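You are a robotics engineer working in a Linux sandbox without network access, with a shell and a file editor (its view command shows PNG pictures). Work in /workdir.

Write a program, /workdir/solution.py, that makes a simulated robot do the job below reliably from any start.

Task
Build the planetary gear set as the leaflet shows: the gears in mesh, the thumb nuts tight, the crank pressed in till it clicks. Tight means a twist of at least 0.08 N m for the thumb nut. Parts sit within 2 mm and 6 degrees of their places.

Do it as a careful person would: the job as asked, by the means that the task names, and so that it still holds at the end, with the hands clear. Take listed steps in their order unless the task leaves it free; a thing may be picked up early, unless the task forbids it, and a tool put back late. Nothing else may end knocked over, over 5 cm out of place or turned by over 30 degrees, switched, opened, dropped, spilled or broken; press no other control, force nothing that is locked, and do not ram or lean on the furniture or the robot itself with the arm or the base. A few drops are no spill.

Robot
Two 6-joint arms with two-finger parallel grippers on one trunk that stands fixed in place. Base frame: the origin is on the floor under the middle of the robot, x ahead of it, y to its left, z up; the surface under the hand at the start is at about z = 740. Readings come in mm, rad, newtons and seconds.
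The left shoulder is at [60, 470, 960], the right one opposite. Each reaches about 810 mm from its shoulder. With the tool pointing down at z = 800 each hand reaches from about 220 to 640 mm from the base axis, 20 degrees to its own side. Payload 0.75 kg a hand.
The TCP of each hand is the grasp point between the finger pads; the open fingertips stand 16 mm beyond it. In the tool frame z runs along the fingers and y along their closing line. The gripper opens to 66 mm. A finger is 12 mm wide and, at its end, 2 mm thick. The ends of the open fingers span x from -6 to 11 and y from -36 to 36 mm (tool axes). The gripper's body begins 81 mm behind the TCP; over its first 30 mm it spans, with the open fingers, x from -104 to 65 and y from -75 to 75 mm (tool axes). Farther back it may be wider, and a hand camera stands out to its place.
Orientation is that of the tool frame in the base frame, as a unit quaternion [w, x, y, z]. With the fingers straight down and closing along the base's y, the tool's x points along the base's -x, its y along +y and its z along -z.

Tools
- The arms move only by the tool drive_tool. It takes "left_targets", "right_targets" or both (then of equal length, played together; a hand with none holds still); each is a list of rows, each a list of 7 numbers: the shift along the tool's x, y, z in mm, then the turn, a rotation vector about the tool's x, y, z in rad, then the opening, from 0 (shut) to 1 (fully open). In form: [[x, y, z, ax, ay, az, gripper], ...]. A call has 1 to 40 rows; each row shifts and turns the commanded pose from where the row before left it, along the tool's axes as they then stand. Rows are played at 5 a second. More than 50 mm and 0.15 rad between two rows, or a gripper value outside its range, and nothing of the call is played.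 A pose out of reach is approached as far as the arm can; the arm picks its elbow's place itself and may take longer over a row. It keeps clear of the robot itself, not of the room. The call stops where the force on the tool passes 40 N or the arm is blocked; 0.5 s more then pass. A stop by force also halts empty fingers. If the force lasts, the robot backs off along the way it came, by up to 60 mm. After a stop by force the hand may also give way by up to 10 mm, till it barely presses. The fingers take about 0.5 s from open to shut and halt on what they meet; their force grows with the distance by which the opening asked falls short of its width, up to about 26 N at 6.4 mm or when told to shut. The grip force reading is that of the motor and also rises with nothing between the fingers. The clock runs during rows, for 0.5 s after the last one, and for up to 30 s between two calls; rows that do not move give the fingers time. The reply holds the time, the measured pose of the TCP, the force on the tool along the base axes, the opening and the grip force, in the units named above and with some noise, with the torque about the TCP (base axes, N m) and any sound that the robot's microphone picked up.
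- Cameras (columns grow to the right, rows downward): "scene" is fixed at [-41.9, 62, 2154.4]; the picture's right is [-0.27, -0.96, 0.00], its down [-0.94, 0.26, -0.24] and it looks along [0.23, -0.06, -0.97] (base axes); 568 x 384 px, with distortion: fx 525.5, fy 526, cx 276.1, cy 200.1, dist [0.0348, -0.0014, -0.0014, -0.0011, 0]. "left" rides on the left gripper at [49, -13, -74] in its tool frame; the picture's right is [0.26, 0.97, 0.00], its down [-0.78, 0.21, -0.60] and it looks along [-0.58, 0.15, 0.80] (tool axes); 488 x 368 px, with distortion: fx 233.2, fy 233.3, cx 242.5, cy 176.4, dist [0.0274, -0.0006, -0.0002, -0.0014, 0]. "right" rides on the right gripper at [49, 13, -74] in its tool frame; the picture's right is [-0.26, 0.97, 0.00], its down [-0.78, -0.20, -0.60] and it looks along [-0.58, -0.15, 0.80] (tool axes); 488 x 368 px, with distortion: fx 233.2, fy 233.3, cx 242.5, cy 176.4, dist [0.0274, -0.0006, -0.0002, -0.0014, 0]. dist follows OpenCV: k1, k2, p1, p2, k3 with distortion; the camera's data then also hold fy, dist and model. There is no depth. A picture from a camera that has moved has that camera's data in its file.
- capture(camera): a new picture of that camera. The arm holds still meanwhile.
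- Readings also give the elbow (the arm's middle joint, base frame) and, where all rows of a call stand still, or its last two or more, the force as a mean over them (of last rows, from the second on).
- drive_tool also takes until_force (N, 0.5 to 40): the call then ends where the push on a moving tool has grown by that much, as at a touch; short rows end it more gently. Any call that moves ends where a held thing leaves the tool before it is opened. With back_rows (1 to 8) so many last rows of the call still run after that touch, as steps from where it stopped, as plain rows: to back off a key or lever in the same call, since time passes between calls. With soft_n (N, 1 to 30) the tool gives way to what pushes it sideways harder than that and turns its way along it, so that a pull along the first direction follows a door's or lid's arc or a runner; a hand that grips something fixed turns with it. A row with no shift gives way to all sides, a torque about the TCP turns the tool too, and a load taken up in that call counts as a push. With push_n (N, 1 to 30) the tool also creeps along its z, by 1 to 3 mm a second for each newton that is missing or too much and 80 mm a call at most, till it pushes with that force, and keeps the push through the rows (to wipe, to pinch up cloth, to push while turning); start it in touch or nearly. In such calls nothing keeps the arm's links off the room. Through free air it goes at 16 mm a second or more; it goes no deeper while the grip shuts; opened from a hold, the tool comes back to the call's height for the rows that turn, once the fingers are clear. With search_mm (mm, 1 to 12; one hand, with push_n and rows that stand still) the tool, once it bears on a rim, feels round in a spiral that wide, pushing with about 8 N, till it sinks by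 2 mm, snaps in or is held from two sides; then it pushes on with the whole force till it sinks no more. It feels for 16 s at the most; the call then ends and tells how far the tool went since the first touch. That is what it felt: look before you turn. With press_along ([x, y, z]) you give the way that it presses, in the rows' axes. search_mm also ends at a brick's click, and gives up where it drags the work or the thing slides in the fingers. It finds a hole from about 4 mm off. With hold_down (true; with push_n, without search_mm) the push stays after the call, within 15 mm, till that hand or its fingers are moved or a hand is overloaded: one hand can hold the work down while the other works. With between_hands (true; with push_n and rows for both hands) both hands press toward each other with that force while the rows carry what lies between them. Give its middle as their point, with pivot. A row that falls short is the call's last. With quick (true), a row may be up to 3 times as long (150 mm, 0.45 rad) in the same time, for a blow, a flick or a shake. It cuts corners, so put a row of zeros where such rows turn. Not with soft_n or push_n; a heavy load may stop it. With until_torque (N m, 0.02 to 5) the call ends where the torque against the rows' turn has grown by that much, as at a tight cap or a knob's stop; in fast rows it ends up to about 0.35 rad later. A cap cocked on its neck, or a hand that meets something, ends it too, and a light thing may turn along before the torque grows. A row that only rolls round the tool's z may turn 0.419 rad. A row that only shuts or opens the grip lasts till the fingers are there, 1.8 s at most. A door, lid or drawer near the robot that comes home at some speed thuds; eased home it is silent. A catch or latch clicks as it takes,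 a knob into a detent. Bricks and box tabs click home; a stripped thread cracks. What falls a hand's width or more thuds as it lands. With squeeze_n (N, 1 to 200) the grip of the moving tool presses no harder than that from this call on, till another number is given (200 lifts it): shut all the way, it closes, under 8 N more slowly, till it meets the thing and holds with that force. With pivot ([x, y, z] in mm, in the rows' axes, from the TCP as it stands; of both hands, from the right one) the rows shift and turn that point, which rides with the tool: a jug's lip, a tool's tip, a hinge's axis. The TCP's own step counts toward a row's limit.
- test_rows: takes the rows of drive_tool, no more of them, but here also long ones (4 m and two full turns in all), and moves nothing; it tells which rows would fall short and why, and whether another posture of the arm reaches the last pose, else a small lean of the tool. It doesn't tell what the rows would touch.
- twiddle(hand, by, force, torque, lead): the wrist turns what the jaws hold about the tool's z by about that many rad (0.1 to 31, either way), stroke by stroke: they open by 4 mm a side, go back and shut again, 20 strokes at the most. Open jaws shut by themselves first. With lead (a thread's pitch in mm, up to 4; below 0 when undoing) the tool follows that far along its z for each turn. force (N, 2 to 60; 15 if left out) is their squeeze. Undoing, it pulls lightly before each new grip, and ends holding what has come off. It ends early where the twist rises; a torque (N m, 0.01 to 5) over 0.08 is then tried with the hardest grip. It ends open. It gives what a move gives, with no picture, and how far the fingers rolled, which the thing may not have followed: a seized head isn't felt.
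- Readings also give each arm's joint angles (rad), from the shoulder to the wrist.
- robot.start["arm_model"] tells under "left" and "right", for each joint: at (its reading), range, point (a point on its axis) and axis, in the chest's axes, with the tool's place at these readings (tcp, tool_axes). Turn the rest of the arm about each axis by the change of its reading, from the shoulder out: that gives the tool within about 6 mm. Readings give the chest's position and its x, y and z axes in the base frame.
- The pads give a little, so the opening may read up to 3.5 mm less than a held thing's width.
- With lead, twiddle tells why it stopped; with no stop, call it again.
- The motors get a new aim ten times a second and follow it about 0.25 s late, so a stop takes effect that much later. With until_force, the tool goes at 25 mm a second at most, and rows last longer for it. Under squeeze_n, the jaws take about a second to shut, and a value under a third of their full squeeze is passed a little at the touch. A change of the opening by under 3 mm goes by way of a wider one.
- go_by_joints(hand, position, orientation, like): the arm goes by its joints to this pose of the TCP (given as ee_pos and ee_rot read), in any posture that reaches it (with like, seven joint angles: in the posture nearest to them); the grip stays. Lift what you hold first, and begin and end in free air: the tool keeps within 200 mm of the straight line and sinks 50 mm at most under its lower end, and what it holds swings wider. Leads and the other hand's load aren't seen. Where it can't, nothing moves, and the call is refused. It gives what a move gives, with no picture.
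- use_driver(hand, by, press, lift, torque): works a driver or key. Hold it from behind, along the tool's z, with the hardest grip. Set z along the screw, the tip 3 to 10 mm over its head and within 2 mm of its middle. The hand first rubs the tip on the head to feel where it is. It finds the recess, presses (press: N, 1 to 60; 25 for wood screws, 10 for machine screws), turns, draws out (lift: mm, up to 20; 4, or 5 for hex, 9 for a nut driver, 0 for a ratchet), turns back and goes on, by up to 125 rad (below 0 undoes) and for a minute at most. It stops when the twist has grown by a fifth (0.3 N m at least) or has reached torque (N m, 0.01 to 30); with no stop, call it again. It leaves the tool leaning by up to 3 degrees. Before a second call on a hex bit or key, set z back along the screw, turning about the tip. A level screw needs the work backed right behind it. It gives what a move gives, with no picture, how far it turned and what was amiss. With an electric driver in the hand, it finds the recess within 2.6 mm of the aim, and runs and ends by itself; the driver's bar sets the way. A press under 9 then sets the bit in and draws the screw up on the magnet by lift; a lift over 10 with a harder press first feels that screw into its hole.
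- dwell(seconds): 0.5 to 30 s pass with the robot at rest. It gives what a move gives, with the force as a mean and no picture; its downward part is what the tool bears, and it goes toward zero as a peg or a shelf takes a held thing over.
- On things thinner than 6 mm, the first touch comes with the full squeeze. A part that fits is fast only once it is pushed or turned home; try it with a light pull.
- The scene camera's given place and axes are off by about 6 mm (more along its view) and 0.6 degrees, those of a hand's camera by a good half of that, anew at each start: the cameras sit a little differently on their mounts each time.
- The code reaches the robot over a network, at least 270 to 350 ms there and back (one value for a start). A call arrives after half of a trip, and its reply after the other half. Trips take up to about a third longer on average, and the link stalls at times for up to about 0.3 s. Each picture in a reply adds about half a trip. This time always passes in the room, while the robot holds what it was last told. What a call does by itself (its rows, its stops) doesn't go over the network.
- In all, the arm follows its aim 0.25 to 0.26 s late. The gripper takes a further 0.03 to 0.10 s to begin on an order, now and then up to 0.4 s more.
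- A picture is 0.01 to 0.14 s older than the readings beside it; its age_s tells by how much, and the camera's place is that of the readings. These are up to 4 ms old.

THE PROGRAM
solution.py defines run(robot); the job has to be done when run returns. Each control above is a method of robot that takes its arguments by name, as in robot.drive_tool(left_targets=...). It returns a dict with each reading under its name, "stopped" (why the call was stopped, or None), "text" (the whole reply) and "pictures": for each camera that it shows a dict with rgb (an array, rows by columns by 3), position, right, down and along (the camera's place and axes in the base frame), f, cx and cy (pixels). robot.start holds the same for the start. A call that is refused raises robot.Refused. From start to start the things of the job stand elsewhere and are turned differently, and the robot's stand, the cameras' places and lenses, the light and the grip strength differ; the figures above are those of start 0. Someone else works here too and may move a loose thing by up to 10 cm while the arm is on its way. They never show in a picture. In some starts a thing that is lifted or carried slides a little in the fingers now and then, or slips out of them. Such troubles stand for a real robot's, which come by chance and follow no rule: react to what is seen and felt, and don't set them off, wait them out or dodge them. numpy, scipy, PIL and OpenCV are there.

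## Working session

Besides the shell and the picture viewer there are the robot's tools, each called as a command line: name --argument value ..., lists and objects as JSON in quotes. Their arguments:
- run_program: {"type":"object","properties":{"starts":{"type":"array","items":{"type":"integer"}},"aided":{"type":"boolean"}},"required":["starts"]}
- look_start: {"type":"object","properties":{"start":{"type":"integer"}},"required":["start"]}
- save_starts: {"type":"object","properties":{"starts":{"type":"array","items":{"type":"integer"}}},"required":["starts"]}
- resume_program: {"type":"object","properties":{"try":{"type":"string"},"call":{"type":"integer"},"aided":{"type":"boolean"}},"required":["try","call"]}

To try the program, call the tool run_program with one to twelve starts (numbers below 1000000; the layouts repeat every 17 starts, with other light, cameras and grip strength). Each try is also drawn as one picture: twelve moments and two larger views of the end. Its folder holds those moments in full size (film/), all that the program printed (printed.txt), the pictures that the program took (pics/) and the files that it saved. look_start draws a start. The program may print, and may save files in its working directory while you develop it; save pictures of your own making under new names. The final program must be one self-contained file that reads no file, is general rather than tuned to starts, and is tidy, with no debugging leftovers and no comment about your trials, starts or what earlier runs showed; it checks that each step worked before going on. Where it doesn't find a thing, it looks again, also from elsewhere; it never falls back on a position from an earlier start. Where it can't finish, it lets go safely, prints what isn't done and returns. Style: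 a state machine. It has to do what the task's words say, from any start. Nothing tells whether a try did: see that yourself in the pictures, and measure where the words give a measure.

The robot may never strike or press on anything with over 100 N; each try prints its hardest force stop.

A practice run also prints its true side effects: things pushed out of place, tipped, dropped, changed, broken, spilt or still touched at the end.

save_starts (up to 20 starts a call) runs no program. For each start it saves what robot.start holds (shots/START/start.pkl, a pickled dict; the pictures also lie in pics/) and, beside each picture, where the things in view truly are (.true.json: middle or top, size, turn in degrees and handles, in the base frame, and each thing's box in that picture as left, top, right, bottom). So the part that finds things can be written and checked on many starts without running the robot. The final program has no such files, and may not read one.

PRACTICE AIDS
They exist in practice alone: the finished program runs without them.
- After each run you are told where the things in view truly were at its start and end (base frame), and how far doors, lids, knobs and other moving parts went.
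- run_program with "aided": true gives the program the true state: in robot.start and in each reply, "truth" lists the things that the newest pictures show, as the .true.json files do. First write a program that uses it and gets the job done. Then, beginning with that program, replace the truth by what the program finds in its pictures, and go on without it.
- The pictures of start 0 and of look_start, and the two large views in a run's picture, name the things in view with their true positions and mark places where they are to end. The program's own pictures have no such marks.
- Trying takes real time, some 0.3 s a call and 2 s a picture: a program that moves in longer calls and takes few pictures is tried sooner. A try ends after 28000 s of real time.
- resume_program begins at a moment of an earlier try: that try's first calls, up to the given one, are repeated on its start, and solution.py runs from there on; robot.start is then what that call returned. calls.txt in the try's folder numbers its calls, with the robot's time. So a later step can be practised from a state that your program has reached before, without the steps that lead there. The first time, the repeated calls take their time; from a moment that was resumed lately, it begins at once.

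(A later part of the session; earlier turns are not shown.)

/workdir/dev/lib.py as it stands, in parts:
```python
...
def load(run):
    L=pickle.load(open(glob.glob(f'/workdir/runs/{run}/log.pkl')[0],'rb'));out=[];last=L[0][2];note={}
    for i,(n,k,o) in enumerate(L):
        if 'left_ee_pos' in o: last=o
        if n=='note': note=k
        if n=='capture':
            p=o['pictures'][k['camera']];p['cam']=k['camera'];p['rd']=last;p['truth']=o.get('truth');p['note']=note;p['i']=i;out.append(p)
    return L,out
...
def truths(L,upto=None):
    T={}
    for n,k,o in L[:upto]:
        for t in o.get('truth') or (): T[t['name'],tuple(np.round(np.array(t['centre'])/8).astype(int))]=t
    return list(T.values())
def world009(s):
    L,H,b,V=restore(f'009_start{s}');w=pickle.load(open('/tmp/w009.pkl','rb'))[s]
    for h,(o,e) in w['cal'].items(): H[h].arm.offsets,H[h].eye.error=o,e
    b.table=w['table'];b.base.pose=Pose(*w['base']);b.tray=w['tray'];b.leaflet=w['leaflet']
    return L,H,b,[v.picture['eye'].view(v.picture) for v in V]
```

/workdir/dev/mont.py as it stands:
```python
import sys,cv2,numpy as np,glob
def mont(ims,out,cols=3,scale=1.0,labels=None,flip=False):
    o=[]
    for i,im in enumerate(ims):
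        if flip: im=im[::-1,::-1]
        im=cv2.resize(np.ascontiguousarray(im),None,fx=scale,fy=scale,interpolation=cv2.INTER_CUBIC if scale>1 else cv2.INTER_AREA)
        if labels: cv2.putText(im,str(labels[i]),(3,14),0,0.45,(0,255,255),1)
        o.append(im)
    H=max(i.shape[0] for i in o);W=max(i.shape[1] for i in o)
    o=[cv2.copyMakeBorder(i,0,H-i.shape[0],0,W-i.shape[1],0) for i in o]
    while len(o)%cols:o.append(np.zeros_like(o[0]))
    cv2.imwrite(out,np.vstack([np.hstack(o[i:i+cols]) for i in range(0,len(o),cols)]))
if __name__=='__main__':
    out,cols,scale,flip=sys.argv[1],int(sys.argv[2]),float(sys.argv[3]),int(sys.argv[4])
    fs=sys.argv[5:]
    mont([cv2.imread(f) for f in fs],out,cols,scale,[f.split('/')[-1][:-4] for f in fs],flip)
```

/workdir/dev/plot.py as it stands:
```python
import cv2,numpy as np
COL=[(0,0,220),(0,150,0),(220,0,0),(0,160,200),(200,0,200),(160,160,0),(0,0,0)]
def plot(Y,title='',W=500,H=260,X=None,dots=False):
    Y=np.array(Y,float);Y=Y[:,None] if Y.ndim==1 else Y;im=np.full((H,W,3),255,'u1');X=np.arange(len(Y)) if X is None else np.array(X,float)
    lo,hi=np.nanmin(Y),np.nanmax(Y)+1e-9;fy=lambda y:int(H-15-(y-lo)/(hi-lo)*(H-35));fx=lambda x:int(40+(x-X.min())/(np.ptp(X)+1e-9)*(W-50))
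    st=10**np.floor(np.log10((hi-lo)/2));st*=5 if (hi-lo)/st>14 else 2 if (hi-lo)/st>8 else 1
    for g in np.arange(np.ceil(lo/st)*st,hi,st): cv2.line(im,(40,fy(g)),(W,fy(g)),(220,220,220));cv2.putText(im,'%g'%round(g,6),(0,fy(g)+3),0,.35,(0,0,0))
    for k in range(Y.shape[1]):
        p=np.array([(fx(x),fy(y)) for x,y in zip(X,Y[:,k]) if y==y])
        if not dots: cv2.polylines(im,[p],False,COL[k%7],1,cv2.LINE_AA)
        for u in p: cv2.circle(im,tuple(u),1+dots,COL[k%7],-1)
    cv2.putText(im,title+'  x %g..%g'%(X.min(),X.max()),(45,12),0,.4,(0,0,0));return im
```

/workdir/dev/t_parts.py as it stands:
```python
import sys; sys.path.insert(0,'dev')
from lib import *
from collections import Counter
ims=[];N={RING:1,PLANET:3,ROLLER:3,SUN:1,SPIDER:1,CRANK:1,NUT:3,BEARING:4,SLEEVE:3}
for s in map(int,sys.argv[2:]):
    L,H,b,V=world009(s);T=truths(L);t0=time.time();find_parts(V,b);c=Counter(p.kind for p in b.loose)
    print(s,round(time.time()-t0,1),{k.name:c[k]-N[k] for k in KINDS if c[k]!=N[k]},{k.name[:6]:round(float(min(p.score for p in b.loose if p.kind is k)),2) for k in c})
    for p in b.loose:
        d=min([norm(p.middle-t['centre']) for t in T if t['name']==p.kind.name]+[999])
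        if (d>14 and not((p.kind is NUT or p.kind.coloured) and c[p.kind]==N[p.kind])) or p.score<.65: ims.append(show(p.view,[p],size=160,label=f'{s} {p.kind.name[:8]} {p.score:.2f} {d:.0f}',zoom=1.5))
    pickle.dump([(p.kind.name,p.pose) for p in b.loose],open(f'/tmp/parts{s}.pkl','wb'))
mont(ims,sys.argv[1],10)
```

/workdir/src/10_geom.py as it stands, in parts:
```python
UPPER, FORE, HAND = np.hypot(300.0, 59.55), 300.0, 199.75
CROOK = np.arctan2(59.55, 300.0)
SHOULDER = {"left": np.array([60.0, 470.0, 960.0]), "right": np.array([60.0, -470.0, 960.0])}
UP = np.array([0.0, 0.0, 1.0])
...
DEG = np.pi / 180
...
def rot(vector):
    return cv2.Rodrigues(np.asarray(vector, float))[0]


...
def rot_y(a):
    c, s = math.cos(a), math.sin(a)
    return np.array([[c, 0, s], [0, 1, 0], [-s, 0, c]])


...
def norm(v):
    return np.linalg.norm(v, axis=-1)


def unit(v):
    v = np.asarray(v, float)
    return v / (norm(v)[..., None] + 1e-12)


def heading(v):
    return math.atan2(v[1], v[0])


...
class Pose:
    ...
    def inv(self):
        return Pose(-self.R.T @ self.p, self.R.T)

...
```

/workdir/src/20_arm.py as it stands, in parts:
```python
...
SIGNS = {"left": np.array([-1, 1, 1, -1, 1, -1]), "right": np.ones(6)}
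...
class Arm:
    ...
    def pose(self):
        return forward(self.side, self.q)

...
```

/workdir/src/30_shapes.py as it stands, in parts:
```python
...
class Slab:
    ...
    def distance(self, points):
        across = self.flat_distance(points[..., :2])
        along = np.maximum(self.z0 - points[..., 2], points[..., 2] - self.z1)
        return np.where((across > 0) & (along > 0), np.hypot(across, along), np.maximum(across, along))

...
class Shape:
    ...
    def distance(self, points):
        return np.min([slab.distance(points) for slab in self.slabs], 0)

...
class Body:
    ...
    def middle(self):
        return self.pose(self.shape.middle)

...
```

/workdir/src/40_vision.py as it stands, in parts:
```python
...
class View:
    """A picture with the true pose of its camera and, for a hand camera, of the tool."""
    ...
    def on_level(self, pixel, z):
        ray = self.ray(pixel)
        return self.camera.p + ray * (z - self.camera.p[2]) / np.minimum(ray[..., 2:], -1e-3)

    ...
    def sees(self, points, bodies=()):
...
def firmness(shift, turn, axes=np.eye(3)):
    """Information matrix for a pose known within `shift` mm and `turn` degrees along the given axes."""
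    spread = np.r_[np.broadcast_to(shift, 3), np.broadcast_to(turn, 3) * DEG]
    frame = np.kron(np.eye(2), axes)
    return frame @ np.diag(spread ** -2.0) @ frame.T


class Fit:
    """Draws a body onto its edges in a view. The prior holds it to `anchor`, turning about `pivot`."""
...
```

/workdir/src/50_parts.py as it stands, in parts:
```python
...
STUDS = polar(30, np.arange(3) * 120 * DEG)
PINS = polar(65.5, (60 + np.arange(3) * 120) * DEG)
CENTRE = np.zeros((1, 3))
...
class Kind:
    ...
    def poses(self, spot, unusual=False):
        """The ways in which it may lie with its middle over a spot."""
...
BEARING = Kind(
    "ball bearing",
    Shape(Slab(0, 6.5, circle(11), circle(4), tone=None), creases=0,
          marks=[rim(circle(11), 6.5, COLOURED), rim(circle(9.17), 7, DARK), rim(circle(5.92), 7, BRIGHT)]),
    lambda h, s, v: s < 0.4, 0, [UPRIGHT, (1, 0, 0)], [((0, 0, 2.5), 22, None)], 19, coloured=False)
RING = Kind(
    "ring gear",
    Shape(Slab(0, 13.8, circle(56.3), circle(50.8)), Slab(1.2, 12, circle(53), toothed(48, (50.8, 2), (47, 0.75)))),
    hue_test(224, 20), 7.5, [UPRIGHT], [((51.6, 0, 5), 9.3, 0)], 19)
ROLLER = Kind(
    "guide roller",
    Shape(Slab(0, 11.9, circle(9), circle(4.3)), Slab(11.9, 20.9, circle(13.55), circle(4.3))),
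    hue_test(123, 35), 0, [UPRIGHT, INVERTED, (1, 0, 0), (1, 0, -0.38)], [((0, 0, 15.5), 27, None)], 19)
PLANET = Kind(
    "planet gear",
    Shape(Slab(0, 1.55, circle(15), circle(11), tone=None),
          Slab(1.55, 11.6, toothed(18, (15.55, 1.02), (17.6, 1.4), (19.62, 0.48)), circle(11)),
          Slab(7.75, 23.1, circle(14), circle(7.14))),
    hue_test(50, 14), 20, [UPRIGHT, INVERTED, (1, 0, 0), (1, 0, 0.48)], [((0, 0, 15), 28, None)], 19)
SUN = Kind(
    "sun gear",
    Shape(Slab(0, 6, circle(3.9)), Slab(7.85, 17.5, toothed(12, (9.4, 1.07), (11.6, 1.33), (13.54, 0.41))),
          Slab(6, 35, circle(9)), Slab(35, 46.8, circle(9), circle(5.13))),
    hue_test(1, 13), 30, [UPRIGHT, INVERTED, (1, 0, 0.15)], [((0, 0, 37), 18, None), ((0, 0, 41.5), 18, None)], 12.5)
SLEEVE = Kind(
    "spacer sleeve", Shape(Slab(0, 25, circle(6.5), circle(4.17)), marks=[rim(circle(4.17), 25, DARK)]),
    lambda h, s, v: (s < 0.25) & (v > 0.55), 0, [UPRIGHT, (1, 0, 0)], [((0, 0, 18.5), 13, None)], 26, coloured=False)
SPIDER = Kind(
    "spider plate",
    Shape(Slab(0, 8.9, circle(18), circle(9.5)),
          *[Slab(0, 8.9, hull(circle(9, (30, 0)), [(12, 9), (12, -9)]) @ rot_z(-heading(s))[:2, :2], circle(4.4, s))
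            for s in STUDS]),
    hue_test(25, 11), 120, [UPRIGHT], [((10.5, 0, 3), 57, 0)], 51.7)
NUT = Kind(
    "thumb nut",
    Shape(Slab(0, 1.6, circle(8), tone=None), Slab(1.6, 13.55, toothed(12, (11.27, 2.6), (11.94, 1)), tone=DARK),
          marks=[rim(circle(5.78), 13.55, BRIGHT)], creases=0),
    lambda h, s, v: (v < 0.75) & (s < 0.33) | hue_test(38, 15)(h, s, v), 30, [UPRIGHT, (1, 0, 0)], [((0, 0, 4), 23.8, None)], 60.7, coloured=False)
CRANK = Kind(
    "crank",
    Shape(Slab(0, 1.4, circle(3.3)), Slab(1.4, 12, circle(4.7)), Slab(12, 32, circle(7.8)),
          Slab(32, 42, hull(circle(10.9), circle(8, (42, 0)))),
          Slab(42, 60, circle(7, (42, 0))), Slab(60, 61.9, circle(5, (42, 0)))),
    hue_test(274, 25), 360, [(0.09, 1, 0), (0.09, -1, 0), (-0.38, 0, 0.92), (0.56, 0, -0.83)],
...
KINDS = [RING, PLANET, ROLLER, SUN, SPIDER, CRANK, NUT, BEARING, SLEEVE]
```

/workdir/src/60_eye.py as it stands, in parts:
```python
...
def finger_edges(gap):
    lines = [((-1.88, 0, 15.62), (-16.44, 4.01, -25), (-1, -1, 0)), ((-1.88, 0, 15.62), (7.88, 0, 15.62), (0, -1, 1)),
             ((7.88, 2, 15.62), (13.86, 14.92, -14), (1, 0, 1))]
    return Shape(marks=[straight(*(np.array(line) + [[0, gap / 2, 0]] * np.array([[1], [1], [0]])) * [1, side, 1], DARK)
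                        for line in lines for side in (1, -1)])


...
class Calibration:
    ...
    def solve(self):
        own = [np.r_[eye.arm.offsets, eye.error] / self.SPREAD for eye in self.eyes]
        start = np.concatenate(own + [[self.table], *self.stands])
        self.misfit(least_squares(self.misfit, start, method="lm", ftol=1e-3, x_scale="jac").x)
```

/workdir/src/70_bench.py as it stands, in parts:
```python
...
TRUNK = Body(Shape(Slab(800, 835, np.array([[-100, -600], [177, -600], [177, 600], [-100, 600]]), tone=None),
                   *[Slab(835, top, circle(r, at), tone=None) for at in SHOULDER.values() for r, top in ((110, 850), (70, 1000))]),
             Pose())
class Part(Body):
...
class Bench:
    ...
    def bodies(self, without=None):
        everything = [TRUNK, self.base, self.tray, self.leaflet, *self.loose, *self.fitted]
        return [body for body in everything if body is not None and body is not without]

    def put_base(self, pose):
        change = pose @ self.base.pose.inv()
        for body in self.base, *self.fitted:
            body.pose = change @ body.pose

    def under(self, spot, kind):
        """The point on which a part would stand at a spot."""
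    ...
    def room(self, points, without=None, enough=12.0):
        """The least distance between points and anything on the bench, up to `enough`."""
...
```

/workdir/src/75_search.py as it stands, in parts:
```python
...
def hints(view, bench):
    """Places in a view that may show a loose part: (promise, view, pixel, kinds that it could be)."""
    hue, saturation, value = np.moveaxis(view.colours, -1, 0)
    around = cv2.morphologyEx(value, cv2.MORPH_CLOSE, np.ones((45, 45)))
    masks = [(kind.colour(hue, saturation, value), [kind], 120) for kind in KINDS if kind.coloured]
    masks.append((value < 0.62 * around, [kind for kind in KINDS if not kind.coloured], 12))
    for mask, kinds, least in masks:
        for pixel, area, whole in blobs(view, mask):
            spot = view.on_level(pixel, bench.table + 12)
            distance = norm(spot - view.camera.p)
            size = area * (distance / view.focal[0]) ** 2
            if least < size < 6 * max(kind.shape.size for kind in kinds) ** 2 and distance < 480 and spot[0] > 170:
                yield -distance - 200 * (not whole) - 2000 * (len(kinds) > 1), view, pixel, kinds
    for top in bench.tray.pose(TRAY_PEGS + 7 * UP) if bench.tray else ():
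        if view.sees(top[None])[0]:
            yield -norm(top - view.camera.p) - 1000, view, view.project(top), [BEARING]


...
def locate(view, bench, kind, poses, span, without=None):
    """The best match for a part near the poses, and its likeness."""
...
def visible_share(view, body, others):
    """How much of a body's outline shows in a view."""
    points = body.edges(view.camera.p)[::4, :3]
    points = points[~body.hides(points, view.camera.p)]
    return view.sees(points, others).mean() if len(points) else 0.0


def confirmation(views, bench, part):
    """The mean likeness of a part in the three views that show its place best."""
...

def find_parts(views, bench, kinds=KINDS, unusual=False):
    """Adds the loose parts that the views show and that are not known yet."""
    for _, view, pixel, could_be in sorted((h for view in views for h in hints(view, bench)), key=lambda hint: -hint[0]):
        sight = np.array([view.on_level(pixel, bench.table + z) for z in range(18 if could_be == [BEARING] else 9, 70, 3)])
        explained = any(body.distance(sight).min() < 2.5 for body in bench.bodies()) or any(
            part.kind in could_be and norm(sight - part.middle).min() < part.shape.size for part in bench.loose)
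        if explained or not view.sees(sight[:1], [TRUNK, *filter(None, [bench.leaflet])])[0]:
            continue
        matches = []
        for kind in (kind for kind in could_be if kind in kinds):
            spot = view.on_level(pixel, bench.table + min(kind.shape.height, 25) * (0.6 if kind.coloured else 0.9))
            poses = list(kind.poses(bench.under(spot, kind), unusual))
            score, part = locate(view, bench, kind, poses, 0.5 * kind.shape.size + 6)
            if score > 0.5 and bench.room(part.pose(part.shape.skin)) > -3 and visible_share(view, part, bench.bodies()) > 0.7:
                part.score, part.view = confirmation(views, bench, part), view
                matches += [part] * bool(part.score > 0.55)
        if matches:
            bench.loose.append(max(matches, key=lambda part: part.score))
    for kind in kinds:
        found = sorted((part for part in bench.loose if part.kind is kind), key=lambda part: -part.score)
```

View /workdir/v/a.png

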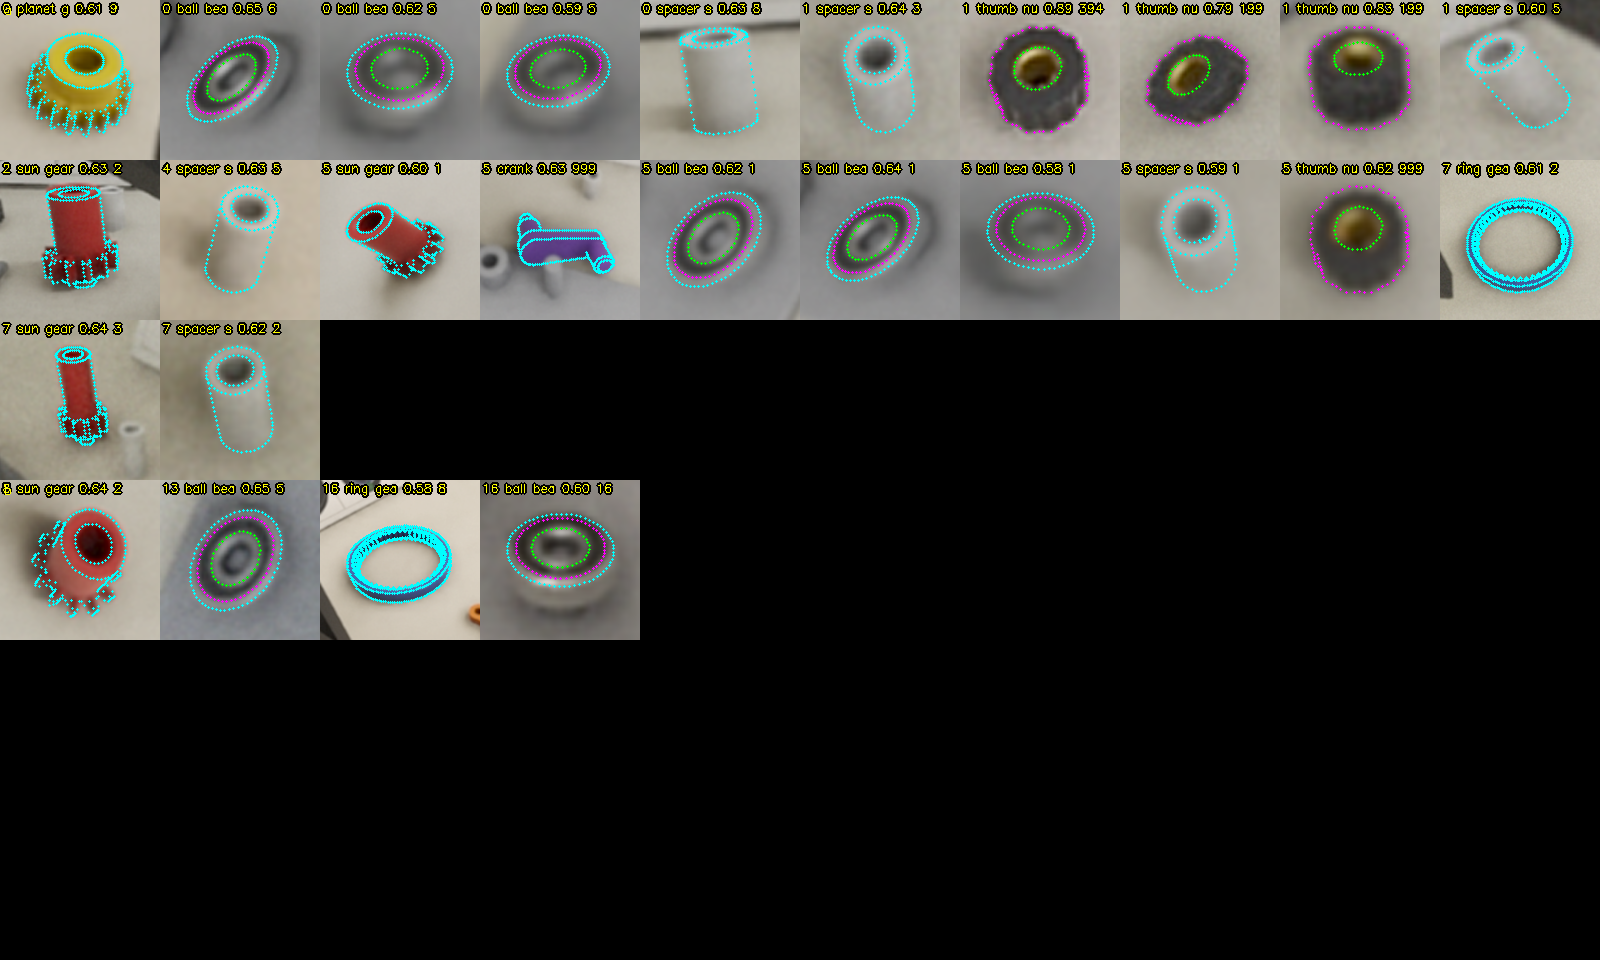

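```bash
cd /workdir && python - <<'E'
p='src/75_search.py';s=open(p).read()
a=s.index("def find_parts")
s=s[:a]+'''def identify(views, bench, view, pixel, kind, unusual):
    """A part of the kind at a pixel and how sure that is, or (0, None)."""
    spot = view.on_level(pixel, bench.table + (20 if kind is BEARING and not unusual else min(kind.shape.height, 25) * (0.6 if kind.coloured else 0.9)))
    score, part = locate(view, bench, kind, list(kind.poses(bench.under(spot, kind), unusual)), 0.5 * kind.shape.size + 6)
    if score < 0.42 or bench.room(part.pose(part.shape.skin)) < -3 or visible_share(view, part, bench.bodies()) < 0.7:
        return 0.0, None
    if any(other.kind is not RING and norm((other.middle - part.middle)[:2]) < 12 for other in bench.loose):
        return 0.0, None
    part.view = view
    return confirmation(views, bench, part), part


def find_parts(views, bench, unusual=False):
    """Adds the parts that are missing, as far as the views show them."""
    wanted = {kind: bench.missing(kind) for kind in KINDS}
    found = []
    for _, view, pixel, kinds in sorted((h for view in views for h in hints(view, bench)), key=lambda hint: -hint[0]):
        sight = np.array([view.on_level(pixel, bench.table + z) for z in range(18 if kinds == [BEARING] else 9, 70, 3)])
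        explained = any(body.distance(sight).min() < 2.5 for body in bench.bodies()) or any(
            part.kind in kinds and norm(sight - part.middle).min() < part.shape.size for part in bench.loose)
        if explained or not view.sees(sight[:1], [TRUNK, *filter(None, [bench.leaflet])])[0]:
            continue
        matches = [identify(views, bench, view, pixel, kind, unusual) for kind in kinds
                   if sum(score > 0.7 and part.kind is kind for score, part in found) < wanted[kind]]
        score, part = max(matches, key=lambda match: match[0], default=(0.0, None))
        if score > 0.45:
            part.score = score
            found.append((score, part))
            bench.loose.append(part)
    for _, part in sorted(found, key=lambda match: match[0]):
        if bench.missing(part.kind) < 0:
            bench.loose.remove(part)
            print('   dropped', part.kind.name, round(part.score, 2))
'''
s=s.replace("value < 0.62 * around, [kind for kind in KINDS if not kind.coloured], 12))","value < 0.55 * around, [kind for kind in KINDS if not kind.coloured], 12))\n    masks.append((value < 0.8 * cv2.morphologyEx(value, cv2.MORPH_CLOSE, np.ones((15, 15))), [SLEEVE], 12))")
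s=s.replace("- 2000 * (len(kinds) > 1)","- 2000 * (SLEEVE in kinds) - 1000 * (kinds == [SLEEVE])")
open(p,'w').write(s)
p='src/70_bench.py';s=open(p).read()
s=s.replace('''    def put_base''','''    def missing(self, kind):
        return sum(step is kind for step, _ in STEPS) - sum(part.kind is kind for part in self.loose + self.fitted)

    def put_base''')
open(p,'w').write(s)
p='src/50_parts.py';s=open(p).read()
s+='''STEPS = [(kind, site) for kind, sites in [(BEARING, STUDS), (BEARING, CENTRE), (RING, CENTRE), (ROLLER, PINS), (PLANET, STUDS),
                                          (SUN, CENTRE), (SLEEVE, STUDS), (SPIDER, CENTRE), (NUT, STUDS), (CRANK, CENTRE)]
         for site in sites]
'''
open(p,'w').write(s)
E
sed -i "s/or p.score<.65/or p.score<.57/; s/{k.name\[:6\]:round(float(min(p.score for p in b.loose if p.kind is k)),2) for k in c}/round(min(p.score for p in b.loose),2)/" dev/t_parts.py
export OMP_NUM_THREADS=1;  python dev/t_parts.py v/a.png 0 1 2 4 5 7 & python dev/t_parts.py v/b.png 8 9 10 12 13 16; wait; python dev/mont.py v/a.png 1 1 0 v/a.png v/b.png
cat > dev/t_acc.py <<'E'
import sys; sys.path.insert(0,'dev')
from lib import *
K={k.name:k for k in KINDS}
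for s in map(int,sys.argv[1:]):
    L,H,b,V=world009(s);T=truths(L);b.loose=[Part(K[n],p) for n,p in pickle.load(open(f'/tmp/parts{s}.pkl','rb'))]
    for h in H:
      out=[]
      for p in b.loose:
        if p.kind not in (ROLLER,SPIDER,PLANET,NUT): continue
        A=np.zeros((3,3));y=np.zeros(3);rays=[]
        for v in V:
            if v.picture['cam']==h and norm(v.camera.p-p.middle)<380 and visible_share(v,p,b.bodies(p))>.9:
                sc,q=locate(v,b,p.kind,[p.pose],3,p)
                if sc>.6: u=unit(q.middle-v.camera.p);M=np.eye(3)-np.outer(u,u);A+=M;y+=M@q.middle;rays.append((M,q.middle))
        if len(rays)>=2 and np.linalg.eigvalsh(A)[0]>.15:
            x=np.linalg.solve(A,y);out.append('(%d,%d) %.1f/%.1f'%(*x[:2],x[2]-b.table-p.shape.middle[2],np.sqrt(np.mean([norm(M@(m-x))**2 for M,m in rays]))))
      print(s,h[0],'  '.join(out))
E
python dev/t_acc.py 0 9 12 13 16
```

```text
8 12.8 {} 0.64
9 11.5 {} 0.7
10 10.0 {} 0.71
12 17.6 {'spacer sleeve': -1} 0.69
13 29.3 {'ring gear': -1, 'spacer sleeve': -1} 0.55
   dropped spacer sleeve 0.46
16 12.0 {} 0.58
0 25.7 {} 0.59
1 22.1 {} 0.59
   dropped spacer sleeve 0.47
2 27.6 {} 0.62
4 17.6 {} 0.62
   dropped thumb nut 0.46
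5 20.4 {'spacer sleeve': -1} 0.55
7 19.8 {} 0.61
0 l (439,448) -1.8/0.5  (290,413) -0.4/0.9  (472,165) 1.2/0.6  (566,257) -0.1/0.9
0 r (330,-103) 0.2/0.8  (278,-329) 2.1/1.2
9 l (284,54) 1.6/0.2  (264,-89) 1.7/0.2  (276,105) 1.6/0.3  (290,296) 1.5/0.5  (304,241) 1.9/0.5
9 r (284,54) 1.3/0.2  (263,-90) 1.4/0.4  (342,-206) 0.6/0.3  (275,105) 1.6/0.2
12 l (553,73) 1.5/1.1
12 r (437,-464) 2.0/0.2  (553,72) 0.7/0.3  (252,-177) 0.4/0.0  (369,-199) 0.7/0.2
13 l (282,300) -0.5/0.2  (389,96) 1.0/0.6  (276,141) 0.3/0.2  (353,182) 0.6/0.2
13 r (476,-192) 0.9/0.4  (501,-282) -1.4/0.1
16 l (455,435) 2.7/0.9  (470,212) 1.6/0.8  (421,119) 2.3/0.8
16 r (419,-7) 0.5/0.9  (504,-372) -2.0/0.4  (479,-54) 1.9/0.7
```

View /workdir/v/a.png

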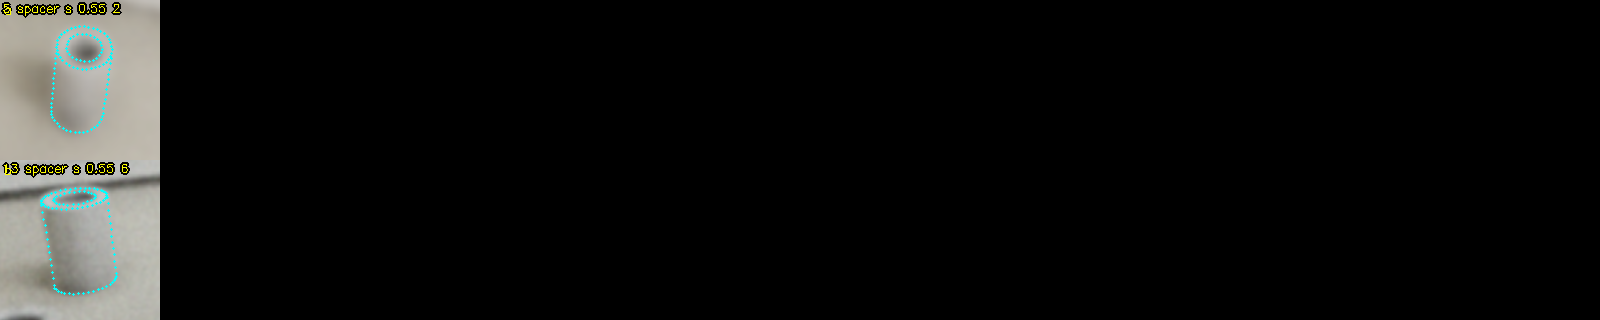

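```bash
cd /workdir && cat > dev/ba_data.py <<'E'
import sys; sys.path.insert(0,'dev')
from lib import *
K={k.name:k for k in KINDS}
for s in map(int,sys.argv[1:]):
    L,H,b,V=world009(s);T=truths(L);b.loose=[Part(K[n],p) for n,p in pickle.load(open(f'/tmp/parts{s}.pkl','rb'))]
    objs=[];obs=[]
    for p in [b.base]+[p for p in b.loose if p.kind in (ROLLER,SPIDER,PLANET,NUT)]:
        name=p.kind.name if p is not b.base else 'gear set base'
        t=[t for t in T if t['name']==name and norm(p.middle-t['centre'])<15 and 'spider' not in name]
        objs.append((name,p.pose,p.shape.middle,np.array(t[0]['centre']) if t else None))
        for v in V:
            if norm(v.camera.p-p.middle)<400 and visible_share(v,p,b.bodies(p))>(.9 if p is not b.base else .6):
                if p is b.base: f=Fit(v,p,firmness(15,5),b.bodies(p),(8,5,3,2,1.5))
                else:
                    sc,q=locate(v,b,p.kind,[p.pose],3,p)
                    if sc<.6: continue
                    f=Fit(v,q,firmness(3,(.2,.2,3)),b.bodies(p),(1.5,1.5))
                if f.quality>.6:
                    sp=np.linalg.inv(f.information+(firmness(50,30) if p is b.base else firmness(50,(.2,.2,3))))+np.linalg.inv(firmness(.12,.06))
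                    if p is not b.base: u=unit(p.middle-v.camera.p);sp[:3,:3]+=100*np.outer(u,u);sp[3:,3:]+=np.eye(3)
                    obs.append((v.picture['cam'],v.picture['reading'],len(objs)-1,v.camera.inv()@f.pose@Pose(p.shape.middle),np.linalg.cholesky(np.linalg.inv(sp)).T,v.picture['i']))
    fing=[]
    for v in V:
        f=Fit(View(v.picture,v.camera),Body(finger_edges(v.gap),v.tool),firmness(3,.4),windows=(6,3,2,1.5),pivot=np.zeros(3))
        if f.quality>.75: obs.append((v.picture['cam'],v.picture['reading'],None,v.camera.inv()@f.pose,np.linalg.cholesky(np.linalg.inv(np.linalg.inv(f.information+firmness(50,30))+np.linalg.inv(firmness(.12,.06)))).T*.5,v.picture['i']))
    pickle.dump((objs,obs,{k:(h.eye.stated,h.arm.offsets,h.eye.error) for k,h in H.items()}),open(f'/tmp/ba{s}.pkl','wb'));print(s,len(obs),end=' ')
E
export OMP_NUM_THREADS=1;  python dev/ba_data.py 0 1 2 4 5 7 & python dev/ba_data.py 8 9 10 12 13 16; wait
cat > dev/ba.py <<'E'
import sys; sys.path.insert(0,'dev')
from lib import *
RV=lambda v:Rotation.from_rotvec(v).as_matrix()
G={'off':np.array([1,.5,.6,2,1.3,3])*DEG,'mount':np.r_[3,3,3,np.full(3,.3*DEG)],'flex':np.full(3,.5*DEG),'len':np.full(3,3.),'shift':np.full(3,5.),'tilt':np.full(2,.3*DEG),
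 'gain':np.full(6,.01),'foc':np.array([.01]),'axes':np.full(12,.2*DEG),'sin':np.full(12,.2*DEG),'sin2':np.full(12,.2*DEG),'pos':np.full(12,1.5),'back':np.full(6,.2*DEG)}
def fk(h,q,P,way):
    g=lambda k:P.get(k,np.zeros(len(G[k])))
    q=q+g('off')+g('gain')*(q-[0,.3,1.5,0,1.3,0])+g('sin')[:6]*np.sin(q)+g('sin')[6:]*np.cos(q)+g('sin2')[:6]*np.sin(2*q)+g('sin2')[6:]*np.cos(2*q)+g('back')*way
    out=UPPER*np.sin(q[:,1]+CROOK)+FORE*np.sin(q[:,1]+q[:,2])
    q[:,1]+=g('flex')[0]*(out-450)/500;q[:,2]+=g('flex')[1]*(np.sin(q[:,1]+q[:,2])-1);q[:,4]+=g('flex')[2]*np.sin(q[:,1]+q[:,2]+q[:,4])
    X,Y,Z=np.eye(3);a=g('axes').reshape(4,3);l=g('len');d=g('pos').reshape(4,3)
    R=RV(np.r_[g('tilt'),0])@RV(q[:,:1]*Z);p=SHOULDER[h]+g('shift')+R@d[0]
    R=R@RV(a[0])@RV(q[:,1:2]*Y);p=p+R@(np.array([59.55,0,300+l[0]])+d[1])
    R=R@RV(a[1])@RV((q[:,2:3]-np.pi/2)*Y);p=p+R@np.array([FORE+l[1],0,0])
    R=R@RV(q[:,3:4]*X);p=p+R@d[2];R=R@RV(a[2])@RV(q[:,4:5]*Y);p=p+R@d[3];R=R@RV(a[3])@RV(q[:,5:6]*X)@rot_y(np.pi/2)
    return p+R[:,:,2]*(HAND+l[2]),R
def solve(s,groups,truth=True):
    objs,obs,cal=pickle.load(open(f'/tmp/ba{s}.pkl','rb'));n=sum(len(G[g]) for g in groups);D={}
    L,_=load(f'009_start{s}')
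    def way(h,i):
        qs=[np.array(o[h+'_joint angles'])[[0,1,3,4,5,6]]*SIGNS[h] for nn,k,o in L[:i] if h+'_targets' in k or nn=='start'];return np.sign(qs[-1]-qs[-2])
    for h in cal:
        o=[x for x in obs if x[0]==h];D[h]=(np.array([x[1] for x in o]),np.array([-1 if x[2] is None else x[2] for x in o]),np.array([x[3].p for x in o]),np.array([x[3].R for x in o]),np.array([x[4] for x in o]),np.array([way(h,x[5]) for x in o]))
    mid=np.array([o[2] for o in objs])
    def unpack(x):
        out={};k=0
        for h in cal:
            out[h]={}
            for g in groups: out[h][g]=x[k:k+len(G[g])]*G[g];k+=len(G[g])
        return out,x[k],x[k+1:].reshape(-1,3)
    def res(x,parts=False):
        P,z,O=unpack(x);OR=RV(O[:,2:]*UP);Op=np.c_[O[:,:2],np.full(len(O),740+z)]+np.einsum('nij,nj->ni',OR,mid);r=[]
        for h,(q,i,sp,sR,W,w) in D.items():
            p,R=fk(h,q,P[h],w);M=cal[h][0];m=P[h]['mount'];cp=p+R@(M.p+m[:3]);cR=R@rot(m[3:])@M.R
            f=1+P[h].get('foc',[0])[0];xp=cp+np.einsum('nij,nj->ni',cR,sp*[1,1,f]);xR=cR@sR
            tp=np.where(i[:,None]<0,p,Op[i]);tR=np.where(i[:,None,None]<0,R,OR[i])
            e=np.einsum('nij,nj->ni',W,np.c_[xp-tp,Rotation.from_matrix(xR@tR.transpose(0,2,1)).as_rotvec()]);r.append((e/(1+(e**2).sum(1,keepdims=True)/25)**.25).ravel())
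        t=np.concatenate([(Op[k,:2]-o[3][:2])/.35 for k,o in enumerate(objs) if o[3] is not None])
        if parts: return (np.concatenate(r)**2).sum(),(x[:2*n]**2).sum(),np.sqrt((t**2).mean())*.35
        return np.concatenate(r+[x[:2*n],[z/(.3 if truth else 1.5)],t*truth])
    x0=np.r_[np.zeros(2*n+1),np.ravel([[*o[1].p[:2],heading(o[1].R[:,0])] for o in objs])]
    for j,h in enumerate(cal): x0[j*n:j*n+12]=np.r_[cal[h][1]/G['off'],cal[h][2]/G['mount']]
    x=least_squares(res,x0,method='lm',x_scale='jac',ftol=1e-4).x
    return res(x,True),unpack(x)
if __name__=='__main__':
  for extra in sys.argv[1:]:
    R=[solve(s,['off','mount']+[e for e in extra.split('+') if e!='none']) for s in (0,2,9,12,13,16)]
    print(extra,np.array([r[0] for r in R]).T.round(1).tolist(),flush=True)
E
python dev/ba.py none flex len shift tilt gain & python dev/ba.py foc axes sin pos back; wait
```

```text
8 58 9 64 10 53 12 60 13 60 16 62 0 64 1 64 2 64 4 58 5 61 7 56 none [[1167.2, 444.9, 1508.0, 1078.9, 920.7, 1038.5], [26.8, 14.7, 23.1, 41.9, 17.6, 13.1], [1.2, 0.5, 1.4, 1.2, 1.4, 1.4]]
foc [[1154.0, 427.9, 1405.8, 1080.7, 908.5, 918.3], [27.9, 15.1, 27.9, 42.1, 17.7, 18.4], [1.2, 0.5, 1.3, 1.1, 1.4, 1.2]]
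flex [[986.4, 408.8, 1309.8, 851.9, 780.9, 853.3], [51.2, 16.6, 38.6, 76.8, 37.6, 55.0], [1.2, 0.4, 1.3, 1.0, 1.3, 1.2]]
axes [[1043.6, 383.1, 1309.2, 862.5, 879.2, 928.3], [31.9, 20.4, 31.3, 61.7, 24.4, 24.3], [1.1, 0.5, 1.4, 1.0, 1.4, 1.3]]
len [[982.3, 363.4, 1134.1, 745.0, 456.2, 636.6], [29.7, 15.4, 27.8, 47.1, 21.2, 18.5], [0.9, 0.4, 1.2, 0.8, 1.2, 1.0]]
sin [[759.4, 296.5, 686.9, 710.6, 523.2, 595.0], [93.4, 36.6, 104.1, 102.3, 42.3, 66.8], [1.0, 0.4, 1.0, 0.8, 1.1, 0.9]]
shift [[650.3, 410.8, 326.7, 468.4, 346.7, 362.9], [24.4, 15.0, 19.9, 42.4, 16.0, 15.5], [0.4, 0.3, 0.3, 0.4, 0.4, 0.4]]
pos [[732.9, 306.1, 935.9, 596.2, 372.8, 486.9], [45.4, 21.3, 52.6, 62.9, 37.5, 36.0], [0.7, 0.4, 0.9, 0.7, 1.1, 1.0]]
tilt [[981.2, 418.6, 1098.8, 1053.2, 803.8, 829.5], [62.1, 16.3, 78.0, 47.8, 32.9, 49.3], [1.0, 0.5, 1.2, 1.1, 1.3, 1.2]]
gain [[928.5, 348.2, 900.1, 794.9, 538.6, 642.7], [28.0, 17.8, 34.7, 63.1, 21.6, 26.1], [0.9, 0.4, 1.0, 0.8, 1.1, 0.9]]
back [[897.5, 363.0, 866.1, 809.4, 808.9, 928.5], [31.0, 15.8, 35.7, 47.5, 19.3, 15.3], [1.0, 0.5, 0.9, 1.1, 1.3, 1.2]]
```

```bash
cd /workdir && export OMP_NUM_THREADS=1; python dev/ba.py shift+flex shift+len shift+tilt shift+gain shift+flex+len+tilt & python dev/ba.py shift+foc shift+axes shift+pos shift+back shift+flex+pos+axes; wait
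```

```text
shift+foc [[642.6, 399.6, 321.9, 464.9, 332.4, 340.1], [24.8, 15.3, 20.0, 42.3, 16.0, 16.0], [0.3, 0.3, 0.3, 0.4, 0.4, 0.4]]
shift+flex [[546.5, 379.2, 304.6, 408.5, 341.3, 327.9], [39.0, 17.9, 21.2, 50.5, 15.9, 17.2], [0.3, 0.3, 0.3, 0.4, 0.4, 0.4]]
shift+len [[595.5, 313.1, 292.4, 408.1, 338.0, 334.3], [26.3, 18.5, 20.4, 41.8, 15.7, 16.9], [0.4, 0.4, 0.4, 0.4, 0.4, 0.4]]
shift+axes [[530.1, 353.7, 261.5, 348.2, 316.8, 326.6], [29.9, 21.2, 23.4, 48.4, 18.3, 17.8], [0.4, 0.4, 0.3, 0.3, 0.4, 0.4]]
shift+tilt [[406.1, 368.7, 298.3, 331.4, 322.5, 355.3], [31.3, 18.8, 20.7, 50.5, 17.0, 15.7], [0.3, 0.3, 0.3, 0.4, 0.4, 0.4]]
shift+pos [[438.6, 260.3, 238.8, 382.9, 311.2, 274.2], [34.3, 25.8, 27.1, 45.8, 17.7, 26.7], [0.3, 0.4, 0.4, 0.4, 0.4, 0.4]]
shift+gain [[553.6, 316.7, 261.5, 383.0, 323.8, 322.0], [23.3, 15.3, 19.8, 45.2, 15.5, 16.9], [0.3, 0.4, 0.4, 0.5, 0.4, 0.4]]
shift+back [[541.3, 305.7, 273.4, 404.5, 319.5, 315.0], [24.5, 16.0, 19.7, 42.3, 15.7, 15.7], [0.4, 0.4, 0.3, 0.4, 0.4, 0.4]]
shift+flex+len+tilt [[315.8, 273.7, 251.4, 305.1, 301.4, 304.1], [32.1, 22.5, 23.2, 46.2, 17.7, 19.3], [0.4, 0.4, 0.4, 0.4, 0.4, 0.4]]
shift+flex+pos+axes [[351.9, 187.3, 154.4, 263.6, 271.8, 239.1], [36.2, 40.9, 38.2, 55.7, 26.3, 31.3], [0.4, 0.4, 0.4, 0.3, 0.4, 0.4]]
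```

```bash
cd /workdir && export OMP_NUM_THREADS=1; cat > /tmp/a.py <<'E'
import sys; sys.path.insert(0,'dev')
from ba import *
gs=sys.argv[1].split('+');A=[]
for s in (0,1,2,4,5,7,8,9,10,12,13,16):
    r,(P,z,O)=solve(s,['off','mount']+gs)
    row=[np.concatenate([P[h][g]/(1 if g in('shift','len','pos') else DEG) for g in gs]) for h in P];A.append(row)
    if len(gs)==4: print(s,round(r[0]),row[0].round(1),row[1].round(1))
A=np.array(A);print(gs,'mean',A.mean((0,1)),'std',A.std((0,1)),'corr',np.array([np.corrcoef(A[:,0,k],A[:,1,k])[0,1] for k in range(A.shape[2])]),sep='\n')
E
python /tmp/a.py shift+tilt+flex+len > /tmp/o1 & python /tmp/a.py shift+tilt+flex+len+back+foc+gain > /tmp/o2; wait; cat /tmp/o1 /tmp/o2
```

```text
0 316 [-3.2 -4.7 -0.8  0.5 -0.1  0.  -0.6  0.1  0.9 -0.5  0.8] [-9.5 -0.8  1.6  0.2  0.3  0.2  0.5  0.  -0.5  1.8  0.2]
1 347 [-4.4  1.4  0.9 -0.2 -0.4  0.2  0.2  0.2  0.7  1.5  1.4] [-2.1 -0.3  3.7 -0.1  0.2  0.2 -0.7 -0.2  1.2  2.1  2.1]
2 274 [-2.6  0.2  2.1  0.1  0.2  0.1  0.   0.   1.6  2.   2.7] [-0.2 -2.4  2.1  0.4 -0.1  0.3 -0.7 -0.3 -0.7  0.8  1.1]
4 334 [ 4.2  2.1  1.3 -0.  -0.1  0.2  0.1 -0.   0.9  2.1  1.6] [-0.3 -2.   8.3  0.2 -0.3 -0.2  0.5  0.3  0.   1.9  4.2]
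5 318 [-1.9  0.9 -1.5 -0.1 -0.2  0.4  0.1  0.   1.3  2.1 -0.4] [ 0.4  1.4  4.2 -0.2 -0.2 -0.2 -0.2 -0.3 -1.8 -0.3  1.5]
7 177 [-1.7 -0.6 -0.5  0.1 -0.4  0.2  0.3  0.1  0.4  1.4 -0.1] [-1.6 -1.   0.1  0.1  0.1 -0.1  0.3  0.2  1.   1.2  0.2]
8 350 [-0.3  1.  -0.5 -0.1 -0.   0.4 -0.7 -0.5 -0.3  0.9  0.1] [ 9.7 -2.6  2.9  0.1 -0.2 -0.   0.1  0.2  0.2  0.3  1.8]
9 251 [-1.2  1.8  0.3 -0.1  0.1 -0.1  0.4  0.2  1.1  0.7  1.1] [-12.6  -1.7   0.1   0.   -0.1   0.2  -0.    0.3   0.3   1.6   1. ]
10 220 [-7.6  0.7  1.6 -0.2  0.1 -0.2  0.8  0.5  0.9  1.4  1.5] [-1.4 -1.1  1.5 -0.  -0.5 -0.5 -0.   0.  -0.  -1.5  0.7]
12 305 [10.6  0.1  0.4  0.   0.4 -0.2 -0.1 -0.  -0.5  1.5  0.8] [ 2.2 -3.2  1.3  0.5 -0.2  0.1  0.2  0.2  0.5  1.2  1.1]
13 301 [-6.1 -2.4 -0.6  0.  -0.  -0.4  0.3  0.2  0.2 -1.3 -0.5] [ 4.6  0.1  3.1 -0.  -0.2  0.   0.3  0.2  0.   1.3  1.4]
16 304 [-9.3 -0.6 -1.1  0.  -0.1 -0.3  0.5 -0.1  0.8  0.4  0.7] [-2.2  0.3 -1.1 -0.1 -0.2  0.2 -0.3  0.2 -1.3  0.  -1.4]
['shift', 'tilt', 'flex', 'len']
mean
[-1.51 -0.55  1.23  0.04 -0.07  0.02  0.06  0.06  0.3   0.94  0.98]
std
[5.33 1.67 2.13 0.19 0.22 0.23 0.39 0.22 0.81 1.02 1.11]
corr
[ 0.16 -0.24  0.26  0.44 -0.38 -0.12 -0.25 -0.16 -0.5  -0.2   0.18]
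['shift', 'tilt', 'flex', 'len', 'back', 'foc', 'gain']
mean
[-0.73 -0.55  0.9  -0.01 -0.01 -0.01  0.1   0.01 -0.31  0.83  1.25  0.01  0.    0.01  0.01  0.    0.03 -0.2   0.08  0.15  0.06  0.01  0.    0.01]
std
[4.82 1.84 2.16 0.28 0.25 0.32 0.44 0.37 1.16 1.22 1.16 0.02 0.02 0.04 0.03 0.05 0.06 0.22 0.16 0.25 0.2  0.15 0.24 0.07]
corr
[ 0.15 -0.08 -0.26 -0.03 -0.4  -0.11  0.14  0.33 -0.06 -0.52  0.04  0.22 -0.43 -0.39  0.21 -0.04  0.52  0.11  0.55 -0.22 -0.38 -0.09 -0.04  0.22]
```

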